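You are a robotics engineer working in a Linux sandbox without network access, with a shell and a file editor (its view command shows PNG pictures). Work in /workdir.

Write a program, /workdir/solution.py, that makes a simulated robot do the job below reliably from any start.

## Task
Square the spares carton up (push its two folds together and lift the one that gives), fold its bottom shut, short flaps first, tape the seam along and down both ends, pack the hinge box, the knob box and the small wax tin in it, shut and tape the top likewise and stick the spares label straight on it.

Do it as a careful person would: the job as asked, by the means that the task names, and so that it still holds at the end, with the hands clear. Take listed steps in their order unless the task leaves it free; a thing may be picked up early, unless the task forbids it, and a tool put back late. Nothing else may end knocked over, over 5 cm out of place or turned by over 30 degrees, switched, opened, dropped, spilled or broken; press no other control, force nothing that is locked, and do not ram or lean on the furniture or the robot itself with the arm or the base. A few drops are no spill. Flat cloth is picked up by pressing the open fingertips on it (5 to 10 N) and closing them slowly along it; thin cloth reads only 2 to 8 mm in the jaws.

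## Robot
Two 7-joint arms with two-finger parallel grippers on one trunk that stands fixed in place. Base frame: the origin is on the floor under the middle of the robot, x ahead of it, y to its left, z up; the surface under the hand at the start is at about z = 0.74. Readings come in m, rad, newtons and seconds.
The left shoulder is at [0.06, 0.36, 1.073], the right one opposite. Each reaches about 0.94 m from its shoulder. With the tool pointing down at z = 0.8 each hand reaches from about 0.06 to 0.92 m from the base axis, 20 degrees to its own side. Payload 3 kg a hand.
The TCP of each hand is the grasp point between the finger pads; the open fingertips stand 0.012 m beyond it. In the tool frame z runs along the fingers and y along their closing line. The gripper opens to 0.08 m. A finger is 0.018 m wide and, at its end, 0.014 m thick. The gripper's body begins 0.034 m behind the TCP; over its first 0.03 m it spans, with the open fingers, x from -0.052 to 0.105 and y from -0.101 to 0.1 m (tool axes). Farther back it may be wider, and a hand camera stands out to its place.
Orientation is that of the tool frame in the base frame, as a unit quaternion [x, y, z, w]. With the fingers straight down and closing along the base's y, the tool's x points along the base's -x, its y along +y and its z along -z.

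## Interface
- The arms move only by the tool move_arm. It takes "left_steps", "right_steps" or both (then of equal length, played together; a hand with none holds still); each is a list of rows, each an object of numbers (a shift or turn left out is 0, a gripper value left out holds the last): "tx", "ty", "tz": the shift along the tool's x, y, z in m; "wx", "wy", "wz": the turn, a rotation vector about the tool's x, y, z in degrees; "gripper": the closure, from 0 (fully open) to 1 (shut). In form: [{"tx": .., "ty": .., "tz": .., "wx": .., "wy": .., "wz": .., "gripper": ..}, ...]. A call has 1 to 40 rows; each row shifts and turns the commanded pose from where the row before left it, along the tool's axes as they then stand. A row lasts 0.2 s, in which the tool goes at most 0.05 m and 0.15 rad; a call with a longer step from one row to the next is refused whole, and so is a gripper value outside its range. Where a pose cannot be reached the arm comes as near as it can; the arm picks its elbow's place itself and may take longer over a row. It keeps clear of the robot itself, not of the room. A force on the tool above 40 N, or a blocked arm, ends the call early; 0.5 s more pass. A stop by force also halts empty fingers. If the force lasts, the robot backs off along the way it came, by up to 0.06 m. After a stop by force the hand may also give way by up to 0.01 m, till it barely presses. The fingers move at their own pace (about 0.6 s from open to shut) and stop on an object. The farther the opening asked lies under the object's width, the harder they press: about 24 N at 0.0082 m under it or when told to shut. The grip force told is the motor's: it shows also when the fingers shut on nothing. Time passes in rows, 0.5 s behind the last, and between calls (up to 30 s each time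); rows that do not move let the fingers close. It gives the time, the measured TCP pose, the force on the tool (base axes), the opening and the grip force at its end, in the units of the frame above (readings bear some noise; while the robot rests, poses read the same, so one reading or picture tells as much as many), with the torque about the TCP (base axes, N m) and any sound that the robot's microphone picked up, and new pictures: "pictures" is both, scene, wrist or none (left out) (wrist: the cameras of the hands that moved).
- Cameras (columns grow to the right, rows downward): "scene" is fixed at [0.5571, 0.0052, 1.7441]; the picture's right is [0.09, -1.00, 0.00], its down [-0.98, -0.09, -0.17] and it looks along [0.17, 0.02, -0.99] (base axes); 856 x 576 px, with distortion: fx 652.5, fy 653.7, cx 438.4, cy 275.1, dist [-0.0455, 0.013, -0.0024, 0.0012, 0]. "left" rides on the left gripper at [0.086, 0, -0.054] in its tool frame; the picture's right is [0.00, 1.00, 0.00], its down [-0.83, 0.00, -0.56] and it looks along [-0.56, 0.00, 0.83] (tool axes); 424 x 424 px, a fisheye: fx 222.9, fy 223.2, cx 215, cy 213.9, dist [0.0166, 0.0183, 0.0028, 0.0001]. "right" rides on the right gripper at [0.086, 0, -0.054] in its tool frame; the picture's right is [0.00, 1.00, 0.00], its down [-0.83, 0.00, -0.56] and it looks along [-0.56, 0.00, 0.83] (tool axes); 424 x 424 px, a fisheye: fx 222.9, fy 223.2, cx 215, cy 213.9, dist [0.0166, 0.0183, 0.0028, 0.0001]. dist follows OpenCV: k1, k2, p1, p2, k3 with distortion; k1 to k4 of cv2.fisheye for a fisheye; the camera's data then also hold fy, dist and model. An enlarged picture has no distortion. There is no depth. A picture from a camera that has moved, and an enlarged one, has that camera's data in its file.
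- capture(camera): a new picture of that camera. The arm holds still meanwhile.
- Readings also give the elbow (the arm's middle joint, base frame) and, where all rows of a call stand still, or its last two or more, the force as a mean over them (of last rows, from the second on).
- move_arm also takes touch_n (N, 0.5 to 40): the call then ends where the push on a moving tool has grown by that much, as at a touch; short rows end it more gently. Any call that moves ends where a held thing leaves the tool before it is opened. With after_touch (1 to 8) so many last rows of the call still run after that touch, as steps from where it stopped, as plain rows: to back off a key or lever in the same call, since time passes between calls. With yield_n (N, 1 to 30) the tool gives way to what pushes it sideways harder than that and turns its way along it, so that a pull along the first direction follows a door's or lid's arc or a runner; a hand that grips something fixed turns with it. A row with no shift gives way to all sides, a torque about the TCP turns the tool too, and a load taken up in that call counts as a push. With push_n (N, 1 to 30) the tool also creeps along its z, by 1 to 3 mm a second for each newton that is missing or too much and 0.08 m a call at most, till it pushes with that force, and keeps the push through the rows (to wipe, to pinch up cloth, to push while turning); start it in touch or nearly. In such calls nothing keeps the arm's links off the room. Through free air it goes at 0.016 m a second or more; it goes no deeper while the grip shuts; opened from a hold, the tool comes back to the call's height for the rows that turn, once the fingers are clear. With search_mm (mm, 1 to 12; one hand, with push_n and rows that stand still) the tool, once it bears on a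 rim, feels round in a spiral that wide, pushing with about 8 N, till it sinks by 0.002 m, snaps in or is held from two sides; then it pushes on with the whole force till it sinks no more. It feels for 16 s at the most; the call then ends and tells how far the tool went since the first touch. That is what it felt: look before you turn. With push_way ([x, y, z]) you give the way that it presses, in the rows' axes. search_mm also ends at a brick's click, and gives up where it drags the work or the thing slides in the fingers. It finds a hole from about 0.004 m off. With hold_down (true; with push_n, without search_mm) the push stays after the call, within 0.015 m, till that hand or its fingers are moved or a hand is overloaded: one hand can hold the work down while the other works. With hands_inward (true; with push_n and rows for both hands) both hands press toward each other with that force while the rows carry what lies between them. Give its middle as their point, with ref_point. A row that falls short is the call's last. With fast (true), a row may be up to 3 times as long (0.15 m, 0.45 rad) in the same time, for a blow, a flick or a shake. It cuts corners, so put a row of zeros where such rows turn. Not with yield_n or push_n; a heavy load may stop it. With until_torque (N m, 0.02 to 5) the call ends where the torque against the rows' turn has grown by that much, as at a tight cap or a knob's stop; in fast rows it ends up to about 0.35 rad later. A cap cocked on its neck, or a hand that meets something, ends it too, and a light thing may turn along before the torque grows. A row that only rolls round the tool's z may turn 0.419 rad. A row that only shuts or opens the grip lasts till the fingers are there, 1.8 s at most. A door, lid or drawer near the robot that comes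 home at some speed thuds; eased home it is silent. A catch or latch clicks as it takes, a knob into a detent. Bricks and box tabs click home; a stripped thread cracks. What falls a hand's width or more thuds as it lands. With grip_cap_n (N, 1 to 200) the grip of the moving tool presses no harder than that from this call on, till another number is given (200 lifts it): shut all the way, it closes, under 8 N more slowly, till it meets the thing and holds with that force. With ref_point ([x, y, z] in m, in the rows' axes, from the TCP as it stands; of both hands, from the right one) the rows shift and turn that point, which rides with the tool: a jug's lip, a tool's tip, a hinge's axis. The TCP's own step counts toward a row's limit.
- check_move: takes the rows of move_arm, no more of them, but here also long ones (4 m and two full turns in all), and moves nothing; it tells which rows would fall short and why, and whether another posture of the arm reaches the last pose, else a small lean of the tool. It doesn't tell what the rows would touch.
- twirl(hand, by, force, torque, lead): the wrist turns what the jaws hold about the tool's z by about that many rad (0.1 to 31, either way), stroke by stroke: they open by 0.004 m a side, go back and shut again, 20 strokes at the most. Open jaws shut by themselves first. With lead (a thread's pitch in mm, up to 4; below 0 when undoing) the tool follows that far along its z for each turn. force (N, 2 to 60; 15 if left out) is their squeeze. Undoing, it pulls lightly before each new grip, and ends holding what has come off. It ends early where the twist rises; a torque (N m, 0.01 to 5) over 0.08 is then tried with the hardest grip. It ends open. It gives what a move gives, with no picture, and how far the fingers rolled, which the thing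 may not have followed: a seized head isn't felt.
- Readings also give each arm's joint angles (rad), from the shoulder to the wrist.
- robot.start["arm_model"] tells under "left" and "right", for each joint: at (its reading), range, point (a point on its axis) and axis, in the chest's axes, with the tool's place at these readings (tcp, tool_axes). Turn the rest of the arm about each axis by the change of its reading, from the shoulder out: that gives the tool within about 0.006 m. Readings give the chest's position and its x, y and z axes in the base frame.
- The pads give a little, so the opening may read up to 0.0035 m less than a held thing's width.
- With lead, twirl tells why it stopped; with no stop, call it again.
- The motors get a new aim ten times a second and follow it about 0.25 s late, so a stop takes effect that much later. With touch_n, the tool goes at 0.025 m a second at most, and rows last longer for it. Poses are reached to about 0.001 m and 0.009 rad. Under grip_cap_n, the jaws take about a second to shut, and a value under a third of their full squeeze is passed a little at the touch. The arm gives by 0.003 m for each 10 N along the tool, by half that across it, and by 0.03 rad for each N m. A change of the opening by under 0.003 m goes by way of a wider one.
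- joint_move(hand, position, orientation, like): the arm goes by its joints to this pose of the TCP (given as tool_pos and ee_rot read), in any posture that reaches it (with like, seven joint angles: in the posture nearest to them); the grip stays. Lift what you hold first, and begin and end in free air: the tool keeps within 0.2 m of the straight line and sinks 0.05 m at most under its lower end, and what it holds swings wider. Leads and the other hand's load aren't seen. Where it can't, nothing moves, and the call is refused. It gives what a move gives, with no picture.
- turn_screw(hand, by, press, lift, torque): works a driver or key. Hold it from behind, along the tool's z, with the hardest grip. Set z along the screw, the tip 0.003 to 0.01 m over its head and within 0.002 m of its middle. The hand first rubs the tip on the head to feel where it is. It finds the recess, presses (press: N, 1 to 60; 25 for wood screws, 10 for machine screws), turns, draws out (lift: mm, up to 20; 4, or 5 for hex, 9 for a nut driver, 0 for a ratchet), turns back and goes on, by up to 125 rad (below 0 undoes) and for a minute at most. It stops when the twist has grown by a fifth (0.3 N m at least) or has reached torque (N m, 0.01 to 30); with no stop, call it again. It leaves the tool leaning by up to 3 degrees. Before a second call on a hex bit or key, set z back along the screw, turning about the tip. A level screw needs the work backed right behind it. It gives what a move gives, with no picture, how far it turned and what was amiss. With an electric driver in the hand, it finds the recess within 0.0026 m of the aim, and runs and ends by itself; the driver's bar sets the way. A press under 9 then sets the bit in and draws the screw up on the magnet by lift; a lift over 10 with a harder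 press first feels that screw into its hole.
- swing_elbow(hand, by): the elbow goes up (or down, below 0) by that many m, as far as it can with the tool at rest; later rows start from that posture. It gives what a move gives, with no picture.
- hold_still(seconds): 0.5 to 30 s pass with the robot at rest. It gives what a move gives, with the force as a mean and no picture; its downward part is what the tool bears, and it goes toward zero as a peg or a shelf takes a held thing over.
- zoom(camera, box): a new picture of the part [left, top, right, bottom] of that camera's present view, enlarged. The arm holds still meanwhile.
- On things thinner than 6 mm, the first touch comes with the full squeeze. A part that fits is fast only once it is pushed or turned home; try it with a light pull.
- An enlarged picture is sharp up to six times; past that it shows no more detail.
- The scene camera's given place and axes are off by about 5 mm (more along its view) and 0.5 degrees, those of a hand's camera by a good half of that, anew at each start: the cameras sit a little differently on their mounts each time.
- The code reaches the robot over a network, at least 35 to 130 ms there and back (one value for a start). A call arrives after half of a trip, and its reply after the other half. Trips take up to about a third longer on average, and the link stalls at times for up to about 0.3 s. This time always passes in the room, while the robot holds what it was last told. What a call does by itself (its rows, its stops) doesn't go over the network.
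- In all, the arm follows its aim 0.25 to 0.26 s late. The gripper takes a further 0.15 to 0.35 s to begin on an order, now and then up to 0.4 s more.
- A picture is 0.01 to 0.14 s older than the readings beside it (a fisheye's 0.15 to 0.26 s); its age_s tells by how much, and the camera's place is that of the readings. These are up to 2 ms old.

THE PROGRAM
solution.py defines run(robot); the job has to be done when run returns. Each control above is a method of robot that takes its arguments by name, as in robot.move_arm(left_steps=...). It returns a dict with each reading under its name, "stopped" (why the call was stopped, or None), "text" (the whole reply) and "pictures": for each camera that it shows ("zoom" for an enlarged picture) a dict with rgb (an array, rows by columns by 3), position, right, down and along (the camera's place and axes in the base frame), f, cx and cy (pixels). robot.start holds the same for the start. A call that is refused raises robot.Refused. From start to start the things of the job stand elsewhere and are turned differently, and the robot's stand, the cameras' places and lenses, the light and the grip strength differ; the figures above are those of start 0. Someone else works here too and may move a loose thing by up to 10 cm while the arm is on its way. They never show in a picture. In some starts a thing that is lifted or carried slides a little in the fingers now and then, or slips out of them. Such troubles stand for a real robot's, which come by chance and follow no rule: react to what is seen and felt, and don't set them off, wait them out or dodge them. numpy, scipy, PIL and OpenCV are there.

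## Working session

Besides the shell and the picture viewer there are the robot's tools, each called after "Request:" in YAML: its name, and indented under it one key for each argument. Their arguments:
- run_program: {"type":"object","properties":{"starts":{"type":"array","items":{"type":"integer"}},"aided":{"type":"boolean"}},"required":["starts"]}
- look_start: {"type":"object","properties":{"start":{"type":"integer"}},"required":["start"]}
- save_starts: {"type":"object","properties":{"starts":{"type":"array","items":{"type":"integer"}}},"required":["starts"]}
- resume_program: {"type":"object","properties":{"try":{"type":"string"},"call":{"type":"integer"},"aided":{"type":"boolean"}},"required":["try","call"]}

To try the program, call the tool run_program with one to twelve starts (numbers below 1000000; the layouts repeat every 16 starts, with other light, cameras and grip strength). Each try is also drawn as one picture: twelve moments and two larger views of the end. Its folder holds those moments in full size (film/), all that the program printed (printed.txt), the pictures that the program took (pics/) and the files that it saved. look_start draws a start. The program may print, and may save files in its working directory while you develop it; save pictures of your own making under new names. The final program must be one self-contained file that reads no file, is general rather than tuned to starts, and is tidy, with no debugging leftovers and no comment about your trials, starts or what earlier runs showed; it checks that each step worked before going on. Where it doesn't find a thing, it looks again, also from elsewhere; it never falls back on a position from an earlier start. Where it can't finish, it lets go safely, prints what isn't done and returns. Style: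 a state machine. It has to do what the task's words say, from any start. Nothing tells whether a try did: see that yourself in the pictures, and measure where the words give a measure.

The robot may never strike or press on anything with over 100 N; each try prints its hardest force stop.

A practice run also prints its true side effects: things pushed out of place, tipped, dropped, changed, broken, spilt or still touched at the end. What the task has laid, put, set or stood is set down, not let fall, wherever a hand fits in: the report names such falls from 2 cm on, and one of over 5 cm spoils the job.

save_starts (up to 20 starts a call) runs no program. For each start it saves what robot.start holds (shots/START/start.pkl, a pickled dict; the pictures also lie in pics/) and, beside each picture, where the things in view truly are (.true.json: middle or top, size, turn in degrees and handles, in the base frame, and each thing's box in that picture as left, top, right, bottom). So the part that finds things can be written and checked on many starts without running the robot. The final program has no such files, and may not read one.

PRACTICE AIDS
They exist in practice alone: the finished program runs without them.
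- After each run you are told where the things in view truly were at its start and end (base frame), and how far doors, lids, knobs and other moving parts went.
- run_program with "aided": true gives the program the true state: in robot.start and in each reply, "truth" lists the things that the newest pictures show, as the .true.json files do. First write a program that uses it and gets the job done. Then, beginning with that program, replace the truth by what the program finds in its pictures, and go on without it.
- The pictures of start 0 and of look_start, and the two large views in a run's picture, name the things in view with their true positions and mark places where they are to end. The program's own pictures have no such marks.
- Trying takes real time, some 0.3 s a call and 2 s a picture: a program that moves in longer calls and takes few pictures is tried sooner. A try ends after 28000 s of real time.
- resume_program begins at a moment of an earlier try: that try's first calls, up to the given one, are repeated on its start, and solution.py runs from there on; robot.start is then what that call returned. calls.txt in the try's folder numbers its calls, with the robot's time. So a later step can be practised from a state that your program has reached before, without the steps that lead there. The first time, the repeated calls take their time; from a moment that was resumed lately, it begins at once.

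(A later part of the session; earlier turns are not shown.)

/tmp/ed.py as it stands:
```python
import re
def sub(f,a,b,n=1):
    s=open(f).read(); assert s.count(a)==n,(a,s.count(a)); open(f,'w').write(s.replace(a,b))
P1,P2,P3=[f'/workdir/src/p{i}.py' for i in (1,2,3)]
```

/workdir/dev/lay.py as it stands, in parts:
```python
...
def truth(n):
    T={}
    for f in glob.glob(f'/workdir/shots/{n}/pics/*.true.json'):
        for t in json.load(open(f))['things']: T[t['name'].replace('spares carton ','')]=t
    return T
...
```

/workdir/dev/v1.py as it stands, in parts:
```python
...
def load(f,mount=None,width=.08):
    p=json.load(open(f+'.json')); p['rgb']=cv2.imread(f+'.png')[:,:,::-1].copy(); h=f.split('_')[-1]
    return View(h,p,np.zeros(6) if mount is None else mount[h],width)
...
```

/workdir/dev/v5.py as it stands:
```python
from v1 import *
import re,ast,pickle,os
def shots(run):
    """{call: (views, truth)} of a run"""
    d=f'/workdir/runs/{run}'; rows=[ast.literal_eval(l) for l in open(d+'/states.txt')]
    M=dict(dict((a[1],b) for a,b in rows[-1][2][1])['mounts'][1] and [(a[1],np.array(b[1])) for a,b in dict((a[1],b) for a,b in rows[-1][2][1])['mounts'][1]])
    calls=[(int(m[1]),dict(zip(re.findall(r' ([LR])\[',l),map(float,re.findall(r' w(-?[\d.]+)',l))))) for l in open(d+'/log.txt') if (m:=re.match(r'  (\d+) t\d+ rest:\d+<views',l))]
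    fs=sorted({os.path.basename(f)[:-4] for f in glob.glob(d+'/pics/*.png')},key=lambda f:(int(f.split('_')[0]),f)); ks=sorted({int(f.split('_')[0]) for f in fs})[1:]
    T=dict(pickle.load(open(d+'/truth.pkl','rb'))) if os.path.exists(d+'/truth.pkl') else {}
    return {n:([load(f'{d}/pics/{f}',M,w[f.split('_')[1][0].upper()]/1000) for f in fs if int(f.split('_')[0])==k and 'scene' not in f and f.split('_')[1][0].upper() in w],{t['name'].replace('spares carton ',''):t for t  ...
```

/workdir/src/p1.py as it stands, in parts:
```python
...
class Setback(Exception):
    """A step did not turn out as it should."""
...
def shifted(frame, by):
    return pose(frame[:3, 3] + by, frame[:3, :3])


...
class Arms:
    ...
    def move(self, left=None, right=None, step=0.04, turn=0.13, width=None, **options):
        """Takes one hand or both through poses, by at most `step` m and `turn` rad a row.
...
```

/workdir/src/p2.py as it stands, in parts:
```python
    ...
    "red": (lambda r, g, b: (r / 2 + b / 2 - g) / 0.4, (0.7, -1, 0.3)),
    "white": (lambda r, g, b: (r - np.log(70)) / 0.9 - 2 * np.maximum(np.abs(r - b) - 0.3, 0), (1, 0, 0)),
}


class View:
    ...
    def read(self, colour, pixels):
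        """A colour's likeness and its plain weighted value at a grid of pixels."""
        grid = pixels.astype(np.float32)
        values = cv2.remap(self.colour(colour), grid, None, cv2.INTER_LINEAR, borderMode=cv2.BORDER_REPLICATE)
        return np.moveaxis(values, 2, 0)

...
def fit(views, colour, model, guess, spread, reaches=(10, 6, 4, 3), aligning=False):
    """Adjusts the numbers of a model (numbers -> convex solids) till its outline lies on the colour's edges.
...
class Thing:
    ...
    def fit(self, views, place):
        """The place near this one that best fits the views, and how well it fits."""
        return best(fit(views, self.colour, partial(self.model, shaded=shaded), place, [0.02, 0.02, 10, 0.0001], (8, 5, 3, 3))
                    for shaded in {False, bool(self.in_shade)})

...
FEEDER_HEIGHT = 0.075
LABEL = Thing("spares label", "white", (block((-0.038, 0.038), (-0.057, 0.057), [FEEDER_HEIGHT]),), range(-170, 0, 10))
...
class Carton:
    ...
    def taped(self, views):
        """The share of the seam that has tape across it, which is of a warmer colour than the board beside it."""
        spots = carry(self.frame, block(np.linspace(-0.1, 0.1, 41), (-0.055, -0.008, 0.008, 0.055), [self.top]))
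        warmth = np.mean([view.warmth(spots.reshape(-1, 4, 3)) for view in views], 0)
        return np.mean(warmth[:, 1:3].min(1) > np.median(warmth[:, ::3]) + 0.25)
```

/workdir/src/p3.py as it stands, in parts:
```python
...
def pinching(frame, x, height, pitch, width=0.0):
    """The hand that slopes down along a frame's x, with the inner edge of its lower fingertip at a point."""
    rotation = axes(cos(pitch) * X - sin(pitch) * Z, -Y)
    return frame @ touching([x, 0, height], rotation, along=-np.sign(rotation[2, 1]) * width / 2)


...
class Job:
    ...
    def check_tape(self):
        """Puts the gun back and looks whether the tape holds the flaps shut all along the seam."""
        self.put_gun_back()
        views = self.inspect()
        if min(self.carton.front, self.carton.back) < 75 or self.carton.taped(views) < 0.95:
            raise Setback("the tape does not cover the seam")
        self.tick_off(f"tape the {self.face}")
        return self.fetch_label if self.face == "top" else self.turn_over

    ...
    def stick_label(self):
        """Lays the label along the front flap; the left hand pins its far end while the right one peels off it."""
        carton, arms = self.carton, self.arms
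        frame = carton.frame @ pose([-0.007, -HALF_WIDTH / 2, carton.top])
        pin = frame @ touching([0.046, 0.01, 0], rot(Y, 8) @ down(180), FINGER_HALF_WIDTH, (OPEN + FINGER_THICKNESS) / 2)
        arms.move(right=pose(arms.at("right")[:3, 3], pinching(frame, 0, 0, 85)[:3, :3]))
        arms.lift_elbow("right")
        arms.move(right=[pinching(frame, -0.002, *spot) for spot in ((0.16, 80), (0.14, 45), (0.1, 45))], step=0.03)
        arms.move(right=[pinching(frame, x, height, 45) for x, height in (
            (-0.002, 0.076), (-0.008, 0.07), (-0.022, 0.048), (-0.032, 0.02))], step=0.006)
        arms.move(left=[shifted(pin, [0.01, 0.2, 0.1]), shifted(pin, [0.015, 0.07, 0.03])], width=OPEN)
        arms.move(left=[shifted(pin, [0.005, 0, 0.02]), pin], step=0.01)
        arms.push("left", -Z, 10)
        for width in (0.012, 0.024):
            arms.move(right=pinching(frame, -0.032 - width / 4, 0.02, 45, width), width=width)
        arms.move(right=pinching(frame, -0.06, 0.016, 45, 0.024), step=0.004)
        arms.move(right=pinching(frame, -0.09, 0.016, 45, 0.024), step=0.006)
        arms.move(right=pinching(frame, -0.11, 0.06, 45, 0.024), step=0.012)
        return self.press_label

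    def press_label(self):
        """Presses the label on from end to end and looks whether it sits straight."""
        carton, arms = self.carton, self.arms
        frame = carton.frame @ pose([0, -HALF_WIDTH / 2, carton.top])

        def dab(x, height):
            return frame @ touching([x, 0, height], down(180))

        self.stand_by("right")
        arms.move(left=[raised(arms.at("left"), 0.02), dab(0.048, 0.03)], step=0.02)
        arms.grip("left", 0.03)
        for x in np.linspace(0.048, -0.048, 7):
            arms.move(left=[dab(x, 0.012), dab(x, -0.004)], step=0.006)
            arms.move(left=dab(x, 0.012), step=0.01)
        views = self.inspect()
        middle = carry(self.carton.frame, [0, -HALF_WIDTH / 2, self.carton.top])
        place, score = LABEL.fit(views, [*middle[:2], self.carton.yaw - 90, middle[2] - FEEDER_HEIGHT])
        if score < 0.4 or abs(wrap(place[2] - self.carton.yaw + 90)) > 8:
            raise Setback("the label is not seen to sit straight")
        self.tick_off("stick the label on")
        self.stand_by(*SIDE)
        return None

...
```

```bash
cd /workdir; cat > /tmp/e2.py <<'E'
exec(open('/tmp/ed.py').read())
sub(P2,'''(1, 0, 0)),
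}''','''(1, 0, 0)),
    "white on card": (lambda r, g, b: (b - np.log(90)) / 0.8, (0, 0, 1)),
}''')
sub(P3,'''        place, score = LABEL.fit(views, [*middle[:2], self.carton.yaw - 90, middle[2] - FEEDER_HEIGHT])
        if score < 0.4 or''','''        expected = [*middle[:2], self.carton.yaw - 90, middle[2] - FEEDER_HEIGHT]
        place, score = replace(LABEL, colour="white on card").fit(views, expected)
        if score < 0.55 or''')
sub(P3,'''        arms.move(right=pinching(frame, -0.11, 0.06, 45, 0.024), step=0.012)
''','''        clear = pinching(frame, -0.11, 0.05, 45, 0.024)
        arms.move(right=[clear, shifted(clear, [0, -0.16, 0.01])], step=0.015)
''')
E
python3 /tmp/e2.py; for r in runs/050_*; do r=${r#runs/}; echo $r; python3 dev/tp.py $r; grep INSIDE runs/$r/log.txt | cut -c1-220; done
```

```text
050_start256
#1 @140 inv x0.641 droop0.3 dz0.8: (139,-47)F1,-4w2.0 (126,-46)F2,-3w2.0 (123,-39)F4,-4w2.6r (109,23)F-0,-4w1.9r (110,11)F-0,-2w1.9r (62,12)F1,4w1.9r L18.6 (-94,6)F1,1w2.6rrrr (-139,-6)F1,-4w1.9r (-124,-8)F-4,-4w1.9 (-121,-46)F-4,-4w2.3r (-120,-47)F1,-4w2.4 (-122,-47)F0,-4w2.4 (-124,-47)F-3,-3w2.4S (-153,54)F0,-4w2.4 (140,104)F0,-4w2.0
#2 @296 upr x0.643 droop0.6 dz-2.2: (141,-48)F0,-4w1.9 (127,-48)F1,-4w1.9 (121,-39)F4,-4w2.3r (108,23)F1,-4w2.3r (108,11)F-0,-2w2.3r (62,11)F1,4w2.3r L16. (-95,6)F0,0w2.8rrrrr (-140,-8)F0,-5w2.1 (-124,-10)F-5,-4w2.1r (-122,-47)F-3,-4w2.6rr (-119,-45)F-0,-4w2.5Sr (-148,56)F-0,-5w2.5S (137,184)F-1,-4w2.1
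    INSIDE {'hinge box': -41} truth {'hinge box': ([-39, -27, 22], 0)}
    INSIDE {'hinge box': -80} truth {'hinge box': ([-79, -25, 22], 0)}
    INSIDE {'hinge box': -83, 'knob box': 0} truth {'hinge box': ([-82, -27, 22], 0), 'knob box': ([1, -24, 22], 0)}
    INSIDE {'hinge box': -83} truth {'hinge box': ([-82, -28, 22], 0), 'knob box': ([1, -26, 22], 0), 'l wax tin': ([5, -23, 57], 0)}
050_start258
#1 @118 inv x0.640 droop-0.1 dz1.6: (136,-47)F0,-4w2.1 (126,-46)F2,-4w2.1 (123,-40)F5,-6w2.2r (108,21)F0,-4w1.8r (108,11)F-0,2w1.8r (63,11)F2,6w1.8r L18.2 (-92,8)F-0,4w2.1rrrr (-140,-8)F0,-4w2.1r (-125,-10)F-3,-4w2.1r (-124,-48)F-4,-4w2.0r (-123,-48)F-4,-5w2.0 (-125,-47)F-4,-3w2.0S (-155,55)F-1,-4w2.0 (131,106)F-0,-3w1.9
#2 @272 upr x0.643 droop-0.5 dz1.4: (139,-48)F-1,-4w1.8 (126,-48)F1,-4w1.8 (121,-39)F4,-4w2.0r (106,22)F0,-4w2.1r (106,11)F1,-0w2.1r (62,11)F1,2w2.1r L18.5 (-91,9)F1,3w2.0rrrrr (-140,-8)F0,-4w2.0 (-125,-10)F-5,-4w2.0r (-124,-47)F-7,-4w2.0r (-124,-47)F-3,-4w2.1 (-125,-47)F-6,-1w2.1S (-156,55)F-1,-4w2.1 (130,186)F-1,-4w1.7
    INSIDE {'hinge box': -39} truth {'hinge box': ([-40, -22, 22], 0)}
    INSIDE {'hinge box': -77} truth {'hinge box': ([-79, -23, 22], 0)}
    INSIDE {'hinge box': -76, 'knob box': 5} truth {'hinge box': ([-78, -25, 22], 0), 'knob box': ([3, -24, 22], 0)}
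    INSIDE {'hinge box': -78, 'l wax tin': 4} truth {'hinge box': ([-80, -27, 22], 0), 'knob box': ([1, -27, 22], 0), 'l wax tin': ([3, -27, 57], 0)}
050_start261
#1 @147 inv x0.640 droop-0.0 dz-2.3: (137,-47)F-1,-5w1.9 (126,-46)F3,-4w1.9 (123,-40)F6,-4w1.8r (109,22)F-0,-5w2.0r (109,8)F0,-1w2.0r (62,8)F2,4w2.0r L17. (-89,6)F1,2w2.2rrrr (-137,-8)F0,-3w1.9r (-122,-10)F-3,-3w1.9r (-121,-48)F-4,-4w2.0r (-121,-50)F-4,-4w2.0 (-123,-49)F-5,-4w2.0S (-152,55)F-1,-4w2.0 (143,110)F-1,-4w1.8
#2 @322 upr x0.646 droop0.2 dz-3.5: (139,-48)F0,-4w1.7 (126,-47)F0,-4w1.7 (122,-39)F6,-4w2.2r (107,22)F0,-5w1.8r (106,8)F0,-2w1.8r (64,8)F1,3w1.8r L16.4 (-89,6)F1,2w2.3rrrr (-137,-9)F-1,-4w2.1r (-123,-11)F-3,-4w2.1r (-123,-48)F-6,-3w2.1r (-122,-48)F-2,-5w2.3 (-124,-50)F-5,-3w2.3S (-155,53)F0,-3w2.3 (130,189)F0,-3w1.9
    INSIDE {'hinge box': -41} truth {'hinge box': ([-41, -25, 22], 0)}
    INSIDE {'hinge box': -78} truth {'hinge box': ([-78, -26, 22], 0)}
    INSIDE {'hinge box': -78, 'knob box': 3} truth {'hinge box': ([-78, -28, 22], 0), 'knob box': ([2, -27, 22], 0)}
    INSIDE {'hinge box': -78, 'knob box': 3} truth {'hinge box': ([-78, -29, 22], 0), 'knob box': ([2, -28, 22], 0)}
    INSIDE {'hinge box': -78, 'knob box': 3} truth {'hinge box': ([-78, -29, 22], 0), 'knob box': ([2, -28, 22], 0)}
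    INSIDE {'hinge box': -78} truth {'hinge box': ([-78, -29, 22], 0), 'knob box': ([2, -28, 22], 0), 'l wax tin': ([3, -26, 57], 0)}
050_start263
#1 @110 inv x0.642 droop0.2 dz-1.1: (139,-48)F1,-4w1.9 (127,-48)F1,-4w1.9 (124,-38)F6,-5w2.0r (108,22)F0,-4w1.9r (108,9)F0,-0w1.9r (64,9)F1,5w1.9r L15.3 (-89,7)F1,4w1.9rrrr (-138,-10)F-1,-4w2.1r (-121,-12)F-4,-4w2.1r (-121,-48)F-5,-5w2.1r (-121,-49)F-3,-4w2.1 (-122,-49)F-5,-2w2.1S (-152,54)F0,-5w2.1 (143,105)F1,-4w1.8
#2 @263 upr x0.644 droop0.0 dz-0.1: (139,-47)F-1,-4w1.9 (126,-46)F1,-4w1.9 (122,-39)F6,-4w1.8r (107,22)F-0,-4w2.2r (106,8)F-0,-1w2.2r (64,8)F-0,4w2.2r L17.1 (-87,7)F1,4w2.6rrrr (-137,-10)F-0,-4w2.0r (-123,-11)F-4,-4w2.0r (-122,-49)F-6,-4w2.0r (-123,-49)F-4,-4w2.0 (-125,-50)F-6,-3w1.9S (-155,54)F-0,-4w1.9 (132,184)F1,-4w2.2
    INSIDE {'hinge box': -43} truth {'hinge box': ([-44, -21, 22], 0)}
    INSIDE {'hinge box': -78} truth {'hinge box': ([-79, -21, 22], 0)}
    INSIDE {'hinge box': -77, 'knob box': 3} truth {'hinge box': ([-78, -24, 22], 0), 'knob box': ([3, -25, 22], 0)}
    INSIDE {'hinge box': -77, 'l wax tin': 1} truth {'hinge box': ([-78, -24, 22], 0), 'knob box': ([3, -25, 22], 0), 'l wax tin': ([2, -22, 57], 0)}
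050_start264
#1 @116 inv x0.644 droop4.2 dz0.5: (140,-47)F0,-4w1.7 (125,-47)F0,-4w1.7 (122,-38)F5,-5w2.1r (108,22)F-0,-4w2.0r (107,7)F-1,-2w2.0r (64,7)F1,3w2.0r L15.3 (-88,5)F0,3w2.3rrrr (-135,-9)F0,-3w1.8r (-122,-11)F-4,-4w1.7r (-121,-50)F-7,-4w2.1r (-121,-50)F-4,-4w2.1 (-122,-50)F-5,-2w2.1S (-152,53)F-0,-4w2.1 (143,92)F-1,-4w2.1
#2 @269 upr x0.641 droop0.1 dz1.6: (140,-48)F-0,-4w1.9 (125,-47)F1,-4w1.9 (121,-39)F5,-5w2.1r (108,22)F-1,-3w1.8r (108,9)F-1,-2w1.8r (63,9)F1,2w1.8r L17.2 (-90,7)F0,2w2.3rrrr (-138,-7)F-0,-4w2.1r (-124,-9)F-3,-5w2.1r (-123,-48)F-6,-3w2.1r (-123,-48)F-4,-4w1.8 (-125,-49)F-6,-4w1.8S (-153,55)F0,-4w1.8 (133,184)F-0,-4w1.9
    INSIDE {'hinge box': -43} truth {'hinge box': ([-43, -21, 22], 0)}
    INSIDE {'hinge box': -79} truth {'hinge box': ([-79, -20, 22], 0)}
    INSIDE {'hinge box': -79, 'knob box': 4} truth {'hinge box': ([-79, -21, 22], 0), 'knob box': ([3, -24, 22], 0)}
    INSIDE {'hinge box': -80, 'l wax tin': 1} truth {'hinge box': ([-80, -23, 22], 0), 'knob box': ([2, -26, 22], 0), 'l wax tin': ([2, -23, 57], 0)}
050_start267
#1 @114 inv x0.640 droop-0.2 dz-0.1: (140,-47)F1,-4w1.7 (126,-46)F1,-4w1.7 (124,-40)F6,-4w1.9rr (107,21)F-0,-4w2.2r (106,12)F0,-0w2.2r (64,12)F1,5w2.2r L17.4 (-90,10)F1,6w2.1rrrr (-140,-8)F1,-4w1.8r (-125,-10)F-4,-5w1.8r (-124,-48)F-7,-3w1.8r (-124,-47)F-4,-4w1.8 (-125,-47)F-4,-4w1.8S (-154,57)F0,-4w1.8 (146,108)F-0,-4w1.8
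#2 @164 inv x0.643 droop-0.1 dz-0.8: (139,-46)F0,-3w1.6 (125,-46)F0,-5w1.6 (124,-39)F5,-4w1.6r (107,21)F-1,-4w1.6r (107,11)F0,2w1.6 (63,11)F1,6w1.6r L17.3 (-90,9)F0,3w1.8rrrr (-140,-10)F1,-4w2.0r (-125,-11)F-5,-5w2.0r (-124,-48)F-3,-4w2.0r (-125,-48)F-3,-4w2.0 (-126,-47)F-4,-4w2.0S (-157,55)F-1,-3w2.0 (140,107)F0,-5w2.0
#3 @337 upr x0.643 droop0.2 dz0.6: (140,-47)F-1,-5w2.0 (125,-46)F0,-4w2.0 (124,-38)F5,-6w2.0r (106,22)F-1,-4w2.0r (106,13)F0,-2w2.0r (63,12)F0,5w2.0r L17.7 (-91,9)F-0,4w2.0rrrr (-141,-9)F0,-4w1.9r (-127,-10)F-4,-4w1.9r (-127,-48)F-5,-4w1.9r (-126,-48)F-4,-4w1.9 (-128,-47)F-6,-4w1.9S (-158,58)F-0,-4w1.9 (132,186)F-0,-3w1.9
    INSIDE {} truth {}
    INSIDE {} truth {}
    INSIDE {'hinge box': -38} truth {'hinge box': ([-39, -22, 22], 0)}
    INSIDE {'hinge box': -77} truth {'hinge box': ([-77, -23, 22], 0)}
    INSIDE {'hinge box': -81, 'knob box': 2} truth {'hinge box': ([-82, -24, 22], 0), 'knob box': ([1, -24, 22], 0)}
    INSIDE {'hinge box': -81} truth {'hinge box': ([-82, -25, 22], 0), 'knob box': ([2, -26, 22], 0), 'l wax tin': ([2, -25, 57], 0)}
050_start270
#1 @125 inv x0.640 droop0.1 dz0.7: (139,-48)F1,-4w1.9 (125,-47)F2,-4w1.9 (124,-40)F6,-4w1.9r (108,22)F-0,-4w1.9r (108,10)F1,-1w1.9r (64,10)F1,5w1.9r L16.2 (-89,9)F1,5w1.9rrrr (-138,-8)F0,-4w1.9r (-124,-10)F-4,-3w1.9r (-124,-47)F-4,-4w1.9r (-124,-48)F-3,-4w1.9 (-125,-48)F-5,-4w1.9S (-157,55)F0,-4w1.9 (138,103)F0,-4w1.9
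#2 @283 upr x0.641 droop0.1 dz0.9: (140,-48)F-0,-4w1.9 (126,-47)F1,-5w1.9 (124,-39)F6,-4w1.9r (107,21)F-0,-4w2.1r (107,9)F1,-1w2.1 (64,9)F1,3w2.1r L16.6 (-88,9)F1,4w2.0rrrr (-137,-9)F-0,-4w1.8r (-124,-11)F-6,-4w1.8r (-124,-49)F-5,-4w1.8r (-124,-49)F-3,-4w1.8 (-125,-49)F-4,-4w1.8S (-155,56)F0,-4w1.8 (135,182)F-0,-5w1.8
    INSIDE {'hinge box': -39} truth {'hinge box': ([-40, -25, 22], 0)}
    INSIDE {'hinge box': -78} truth {'hinge box': ([-79, -25, 22], 0)}
    INSIDE {'hinge box': -80, 'knob box': 4} truth {'hinge box': ([-81, -27, 22], 0), 'knob box': ([4, -23, 22], 0)}
    INSIDE {'hinge box': -80} truth {'hinge box': ([-82, -28, 22], 0), 'knob box': ([3, -25, 22], 0), 'l wax tin': ([3, -24, 57], 0)}
```

```bash
cd /workdir; python3 dev/lg.py 050_start267 s | head -3; N=$(grep -m1 "STATE check_tape" runs/050_start267/log.txt | awk '{print $5}'); python3 dev/lg.py 050_start267 $N $((N+30)) | cut -c1-170; cat dev/tv.py
```

```text
survey@0 clear_space@6 clear_space@18 clear_space@30 place_flat@30 square_up@38 stand_up@51 fold_short_flaps@60 turn_lengthwise@65 spread_back_flap@74 fold_front_flap@79 fold_back_flap@88 hold_shut@96 fetch_gun@103 tape_far_end@114 tape_seam@119 tape_near_end@123 check_tape@128 
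   SETBACK check_tape: Setback('the tape does not cover the seam')
take_stock@141 hold_shut@146 fetch_gun@153 tape_far_end@164 tape_seam@169 tape_near_end@173 check_tape@178 turn_over@189 spread_back_flap@200 pack@205 
128 t314 tape_near_end:1369<logged:1670 R[.428 -.04 1.035] f[-3.6 -.8 -4.5] w21.8 HEARD snap [left_still pressing with: 17]
STATE check_tape after call 128 t314 inverted
129 t317 put_gun_back:1311<check_tape:1376<logged:1670 R[.396 -.041 1.137] f[.2 .3 -4.2] w21.8 [left_still pressing with: 17]
130 t319 put_gun_back:1312<check_tape:1376<logged:1670 L[.641 .059 1.049] f[0. -.8 -.9] w31.0
131 t324 put_gun_back:1313<check_tape:1376<logged:1670 R[.599 -.406 1.031] f[-.5 0. -3.5] w21.8
132 t330 set_down:904<put_gun_back:1315<check_tape:1376 R[.646 -.504 .795] f[.3 .6 -3.4] w21.8
133 t332 feel:249<set_down:905<put_gun_back:1315 R[.644 -.504 .769] f[.9 -1.6 -3.6] w21.8 TOUCH 3 (
134 t333 feel:249<set_down:905<put_gun_back:1315 R[.644 -.503 .769] f[0. .1 -1.7] w21.8 g38 TOUCH 1 (
135 t335 grip<release:899<set_down:906 R[.644 -.503 .769] f[-.9 -.4 .8] w38.0
136 t337 set_down:908<put_gun_back:1315<check_tape:1376 R[.645 -.503 .859] f[1.2 0. -1.2] w38.0
137 t340 views<inspect:820<check_tape:1377 L[.552 .106 1.176] f[-.5 .4 0.] w31.0 R[.552 -.196 1.175] f[-.6 -.6 -.4] w38.0
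139 t344 lift_elbow:241<inspect:823<check_tape:1377 JM [.1 -.5 0. 2.1 .9 1.1 -1.2] -> [.1 -.2 .3 2.2 .5 .9 -.9]
fit shaded card [.642 -.049 -1.408 88.747 86.542 87.642 82.755 80.343] score .70 from [.64 -.046 -1.425]
fit shaded card [.642 -.05 -.637 87.738 81.734 50.435 80.847 78.501] score .71 from [.64 -.046 -1.425]
fit shaded card [.642 -.049 -1.425 88.762 86.539 86.415 82.703 80.012] score .71 from [.642 -.05 -.637]
fit shaded card [.642 -.05 -.715 87.836 81.914 50.353 80.838 80.615] score .69 from [.642 -.05 -.637]
SETBACK check_tape: Setback('the tape does not cover the seam')
140 t345 let_go:748 R[.553 -.197 1.174] f[0. -.7 .5] w38.0
141 t346 let_go:748 L[.553 .106 1.176] f[-.8 -.3 -.1] w31.0
STATE take_stock after call 141 t346 inverted
142 t349 views<table_views<find:796 L[.609 .26 1.128] f[-.8 .1 -.6] w31.0 R[.609 -.26 1.127] f[-.5 .4 -.1] w38.0
fit red [.631 -.468 84.071 .74] score .87 from [.635 -.466 82.632]
144 t353 views<inspect:820<take_stock:1534 L[.555 .102 1.175] f[-.3 -.3 -.2] w31.0 R[.555 -.201 1.176] f[-.2 -.2 .2] w38.0
146 t355 lift_elbow:241<inspect:823<take_stock:1534 JM [.4 -.2 0. 2.2 .5 .9 -.9] -> [.4 -.2 0. 2.2 .4 .8 -.8]
fit shaded card [.643 -.051 -.946 88.322 86.278 50.368 80.578 76.541] score .67 from [.642 -.05 -.637]
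fit shaded card [.643 -.051 -.926 88.3 85.669 50.35 80.551 76.969] score .67 from [.643 -.051 -.946]
STATE hold_shut after call 146 t355 inverted
147 t358 hold_shut:1252<logged:1670 L[.612 -.05 1.006] f[-.7 -.1 .4] w79.8
148 t360 hold_shut:1254<logged:1670 L[.612 -.05 .985] f[-.2 .4 -.2] w73.9
149 t361 hold_shut:1254<logged:1670 L[.612 -.051 .977] f[-.2 .3 -.6] w57.4
150 t363 hold_shut:1254<logged:1670 L[.612 -.05 .965] f[-.1 .5 .4] w41.9
151 t365 hold_shut:1254<logged:1670 L[.612 -.051 .95] f[-.3 .3 -.2] w30.5
152 t366 hold_down:1261<hold_shut:1255<logged:1670 L[.612 -.051 .938] f[-1.4 2. 5.6] w30.5
153 t368 push:259<hold_down:1262<hold_shut:1255 L[.612 -.051 .938] f[-2.8 1.5 16.6] w30.5 [left_still pressing with: 17]
STATE fetch_gun after call 153 t368 inverted
154 t372 views<close_in:809<pick_up:878 R[.645 -.505 .889] f[-.2 0. -.2] w79.8 [left_still pressing with: 17]
fit red [.632 -.465 83.326 .74] score .78 from [.631 -.468 84.071]
156 t375 pick_up:880<fetch_gun:1328<logged:1670 R[.642 -.502 .805] f[.8 0. .1] w43.8 [left_still pressing with: 17]
157 t377 pick_up:881<fetch_gun:1328<logged:1670 R[.644 -.502 .768] f[-.8 .1 -.5] w43.8 [left_still pressing with: 17]
158 t378 grip<pick_up:883<fetch_gun:1328 R[.644 -.503 .768] f[.5 .9 -.5] w21.6 g39 [left_still pressing with: 17]

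# tv.py GLOB.. : top of the carton seen from above after each taping (rectified with the true place)
from v5 import *
ims=[]
for d in sorted(f for g in sys.argv[1:] for f in glob.glob('/workdir/runs/'+g)):
    run=os.path.basename(d); S=shots(run); log=open(d+'/log.txt').read()
    for m in re.finditer(r'STATE (?:check_tape|tape_seam) after call (\d+) t\d+ (\w+)',log):
        if 'tape_seam' in m[0] and 'SETBACK tape_seam' not in log[m.end():m.end()+1500]: continue
        n=min(k for k in S if k>int(m[1]) and len(S[k][0])==2 and 'inside' in S[k][1] and S[k][0][0].position[1]<.3); V,T=S[n]; I=T['inside']
        C=Carton(m[2],*I['top'][:2],wrap(I['yaw'],180)); xs,ys=np.meshgrid(np.arange(.125,-.125,-.001),np.arange(.06,-.06,-.001),indexing='ij')
        P=carry(C.frame,np.stack([xs,ys,0*xs+C.top],-1))
        im=np.mean([cv2.remap(v.rgb,v.pixels(P).astype(np.float32),None,cv2.INTER_LINEAR) for v in V],0); im=np.uint8(np.clip(im*170/im.mean(),0,255)).copy()
        w=np.mean([v.warmth(P) for v in V],0); o=''
        for r in (35,125,215):
            t=w[r-5:r+5].mean(0); k=t>np.median(np.r_[t[:12],t[-12:]])+.25; o+=f" {(60-np.where(k)[0].mean()) if k.any() else np.nan:.0f}/{k.sum()}"
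        print(run,m[2][:3],'tape centre/width far,mid,near:',o)
        cv2.putText(im,run[-3:]+m[2][:3],(2,10),0,.4,(0,0,255)); im[::6,60]=0; ims.append(im)
save(ims,10)
```

```bash
cd /workdir; cat > /tmp/e3.py <<'E'
exec(open('/tmp/ed.py').read())
sub(P3,'''        if min(self.carton.front, self.carton.back) < 75 or self.carton.taped(views) < 0.95:
            raise Setback("the tape does not cover the seam")
''','''        if self.carton.taped(views) < 0.95:
            raise Setback("the tape does not cover the seam")
        self.carton = replace(self.carton, front=90, back=90)
''')
E
python3 /tmp/e3.py; cd dev; python3 tv.py '050*'
```

```text
050_start256 inv tape centre/width far,mid,near:  0/49 0/49 0/49
050_start256 upr tape centre/width far,mid,near:  -1/49 -0/48 0/48
050_start258 inv tape centre/width far,mid,near:  nan/0 56/10 nan/0
050_start258 upr tape centre/width far,mid,near:  1/49 30/60 0/52
050_start261 inv tape centre/width far,mid,near:  0/49 1/49 2/48
050_start261 upr tape centre/width far,mid,near:  2/50 1/49 1/49
050_start263 inv tape centre/width far,mid,near:  -1/49 0/48 1/47
050_start263 upr tape centre/width far,mid,near:  0/48 0/48 0/47
050_start264 inv tape centre/width far,mid,near:  0/50 1/49 1/49
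050_start264 upr tape centre/width far,mid,near:  0/50 1/49 1/49
050_start267 inv tape centre/width far,mid,near:  -0/48 0/49 0/47
050_start267 inv tape centre/width far,mid,near:  -0/48 -0/48 -0/48
050_start267 upr tape centre/width far,mid,near:  -2/48 -0/48 -0/48
050_start270 inv tape centre/width far,mid,near:  0/48 1/47 1/47
050_start270 upr tape centre/width far,mid,near:  0/48 0/48 0/47
```

View /workdir/pics/m.png

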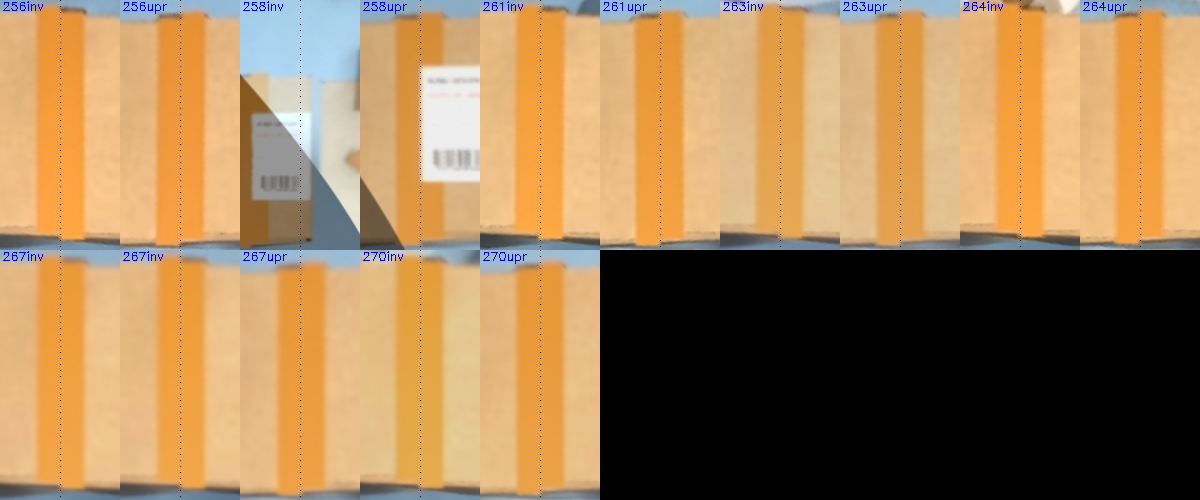

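```bash
cd /workdir; for r in 050_start261 050_start263 050_start270; do python3 dev/lg.py $r s | head -3 | cut -c1-300; done; python3 dev/lg.py 050_start263 6 24 | cut -c1-150
```

```text
survey@0 clear_space@6 
   SETBACK clear_space: Setback('the hinge box will not slide')
take_stock@18 clear_space@26 clear_space@36 clear_space@49 clear_space@61 place_flat@61 square_up@70 stand_up@84 fold_short_flaps@93 turn_lengthwise@99 spread_back_flap@107 fold_front_flap@112 fold_back_flap@121 hold_shut@129 fetch_gun@136 tape_far_end@147 tape_seam@152 tape_near_end@156 check_tape@
survey@0 clear_space@6 
   SETBACK clear_space: Setback('the fingers came down on something by the knob box')
take_stock@14 clear_space@23 place_flat@23 square_up@31 stand_up@45 fold_short_flaps@55 turn_lengthwise@60 spread_back_flap@69 fold_front_flap@74 fold_back_flap@84 hold_shut@92 fetch_gun@99 tape_far_end@110 tape_seam@115 tape_near_end@119 check_tape@124 turn_over@135 spread_back_flap@146 pack@151 ma
survey@0 clear_space@6 
   SETBACK clear_space: Setback('the fingers missed the knob box')
take_stock@15 clear_space@25 clear_space@37 place_flat@37 square_up@46 stand_up@59 fold_short_flaps@69 turn_lengthwise@75 spread_back_flap@84 fold_front_flap@89 fold_back_flap@99 hold_shut@107 fetch_gun@114 tape_far_end@125 tape_seam@130 tape_near_end@134 check_tape@139 turn_over@151 spread_back_fla
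fit card [.683 .013 6.573 .74 -.002 .001 -0. -.001] score .83 from [.683 .011 6.479]
STATE clear_space after call 6 t18
7 t21 stand_by:1014<logged:1670 L[.55 .4 1.101] f[-.3 .9 .6] w80.2 R[.55 -.26 1.101] f[-.3 -.7 .2] w79.9
8 t25 lift_elbow:241<stand_by:1018 JM [-.2 .5 0. 2.2 -.5 1.2 -.6] -> [-.2 -.2 .1 2.2 0. 1.1 -1.]
9 t30 views<close_in:809<pick_up:878 L[.704 .304 .891] f[-.3 -1. .4] w80.2
fit blue [.7 .307 30.483 .74] score 1.00 from [.705 .305 30.58]
11 t32 pick_up:880<logged:1670 L[.699 .307 .807] f[.6 .4 -.6] w74.0
12 t34 pick_up:881<logged:1670 L[.7 .307 .788] f[.1 -.6 1.2] w74.0 TOUCH 4 (
SETBACK clear_space: Setback('the fingers came down on something by the knob box')
13 t35 let_go:748 R[.55 -.26 1.1] f[.4 .1 -.2] w79.9
14 t39 let_go:748 L[.699 .308 1.07] f[-.8 -.1 -.5] w74.0
STATE take_stock after call 14 t39
15 t44 views<table_views<find:796 L[.609 .259 1.127] f[.4 1.2 .1] w74.0 R[.609 -.261 1.127] f[0. .4 .4] w79.9
fit red [.613 -.345 83.371 .74] score .83 from [.612 -.348 83.431]
17 t48 views<inspect:820<sees_tube:1085 L[.596 .134 1.175] f[-.4 .9 -.6] w74.0 R[.597 -.167 1.175] f[.7 .2 -.8] w79.9
19 t53 views<inspect:820<sees_tube:1085 L[.54 .083 1.174] f[-.1 .4 .1] w74.0 R[.539 -.118 1.176] f[.2 0. -.2] w79.9
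21 t55 lift_elbow:241<inspect:823<sees_tube:1085 JM [.5 -.3 0. 2.2 .2 .7 -.3] -> [.4 -.3 .1 2.3 .1 .7 -.2]
fit shaded card [.682 .013 4.989 15.429 -2.47 14.245 .676 -6.818] score .54 from [.683 -.017 6.573]
fit shaded card [.682 .013 4.989 15.429 -2.47 14.245 .676 -6.818] score .54 from [.683 -.017 6.573]
22 t59 views<table_views<find:796 L[.61 .26 1.127] f[-.9 .3 .4] w74.0 R[.611 -.26 1.127] f[-.2 -.2 .4] w79.9
fit card [.683 .013 6.683 .74] score .84 from [.683 .013 6.573]
fit green [.605 .423 109.668 .74] score 1.00 from [.607 .422 108.969]
fit blue [.697 .36 37.036 .74] score .94 from [.696 .358 45.]
fit yellow [.782 .435 .103 .74] score .62 from [.782 .434 -.206]
fit yellow [.779 .435 -.565 .74] score .87 from [.782 .434 -.206]
STATE clear_space after call 23 t60
STATE place_flat after call 23 t60
24 t63 views<look_at_flat:1022<place_flat:1039 L[.649 .133 1.012] f[.8 .5 -.2] w74.0 R[.65 -.106 1.013] f[-.4 -1.1 .2] w79.9
```

```bash
cd /workdir; python3 dev/lg.py 050_start261 7 36 | cut -c1-150 | grep -v "fit \(shaded\|card\|red\|blue\|yellow\)"; python3 - <<'E'
import pickle
for n,ts in pickle.load(open('/workdir/runs/050_start261/truth.pkl','rb'))[:14]:
    print(n,[(t['centre'],t['yaw']) for t in ts if t['name']=='hinge box'])
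E
```

```text
7 t19 stand_by:1014<logged:1670 L[.552 .368 1.1] f[-.4 .5 -.2] w79.9 R[.551 -.293 1.098] f[-.3 0. -.2] w80.0
8 t25 views<close_in:809<pull_nearer:956 L[.839 .159 .887] f[-.3 -.3 -.2] w79.9
fit green [.899 .144 67.256 .74] score 1.00 from [.9 .145 75.]
10 t29 pull_nearer:961<logged:1670 L[.902 .142 .8] f[-.2 .3 -.3] w.0
11 t30 pull_nearer:962<logged:1670 L[.903 .143 .785] f[-.1 .9 1.6] w.0
12 t32 push:259<pull_nearer:963 L[.904 .143 .785] f[-.3 .8 6.] w.0
13 t35 pull_nearer:964<logged:1670 L[.845 .158 .779] f[.1 -.1 -.3] w.0
14 t37 pull_nearer:965<logged:1670 L[.804 .169 .844] f[0. -.2 .7] w.0
15 t38 views<pull_nearer:967 L[.813 .166 .877] f[-.3 -.8 -.1] w79.6
fit green [.895 .143 67.588 .74] score 1.00 from [.894 .142 75.]
SETBACK clear_space: Setback('the hinge box will not slide')
17 t40 let_go:748 R[.551 -.292 1.099] f[.5 -.2 .5] w80.0
18 t43 let_go:748 L[.814 .165 1.07] f[0. -.3 .1] w79.6
STATE take_stock after call 18 t43
19 t50 views<table_views<find:796 L[.609 .26 1.127] f[1. -.2 -.6] w79.6 R[.61 -.26 1.129] f[.3 -.8 .5] w80.0
21 t54 views<inspect:820<sees_tube:1085 L[.613 .135 1.175] f[.2 -.2 1.] w79.6 R[.613 -.167 1.175] f[.9 .4 -.4] w80.0
23 t59 views<inspect:820<sees_tube:1085 L[.557 .084 1.176] f[0. -.4 -1.5] w79.6 R[.558 -.117 1.175] f[1. .2 -.1] w80.0
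25 t63 views<table_views<find:796 L[.61 .26 1.128] f[-.2 .3 -.2] w79.6 R[.61 -.26 1.128] f[.8 0. -.9] w80.0
fit green [.896 .145 67.42 .74] score .83 from [.895 .143 67.588]
STATE clear_space after call 26 t64
27 t67 stand_by:1014<logged:1670 L[.55 .369 1.1] f[.9 -.6 .6] w79.6 R[.55 -.292 1.101] f[.4 -.2 -.1] w80.0
28 t73 views<close_in:809<pull_nearer:956 L[.818 .165 .87] f[.6 .8 .1] w79.6
fit green [.895 .143 67.617 .74] score 1.00 from [.896 .145 67.42]
30 t76 pull_nearer:961<logged:1670 L[.899 .143 .799] f[0. .4 .4] w.2
31 t78 pull_nearer:962<logged:1670 L[.899 .142 .785] f[.3 -.5 1.2] w.2
32 t80 push:259<pull_nearer:963 L[.899 .142 .785] f[-3.5 .2 6.1] w.2
33 t82 pull_nearer:964<logged:1670 L[.858 .183 .785] f[1.1 -1.1 4.4] w.2
34 t84 pull_nearer:965<logged:1670 L[.816 .194 .843] f[.4 -.2 .1] w.2
35 t85 views<pull_nearer:967 L[.809 .166 .878] f[.1 .5 .5] w79.9
fit green [.854 .184 69.678 .74] score .99 from [.853 .185 67.617]
STATE clear_space after call 36 t86

2 [([0.897, 0.145, 0.755], -113.0)]
4 [([0.897, 0.145, 0.755], -113.0)]
6 [([0.897, 0.145, 0.755], -113.0)]
9 [([0.897, 0.145, 0.755], -113.0)]
16 [([0.894, 0.145, 0.755], -113.0)]
20 [([0.894, 0.145, 0.755], -113.0)]
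22 [([0.894, 0.145, 0.755], -113.0)]
24 [([0.894, 0.145, 0.755], -113.0)]
26 [([0.894, 0.145, 0.755], -113.0)]
29 [([0.894, 0.145, 0.755], -113.0)]
36 [([0.853, 0.185, 0.755], -110.0)]
40 [([0.853, 0.185, 0.755], -110.0)]
52 [([0.796, 0.416, 0.755], -93.0)]
63 [([0.796, 0.416, 0.755], -93.0)]
```

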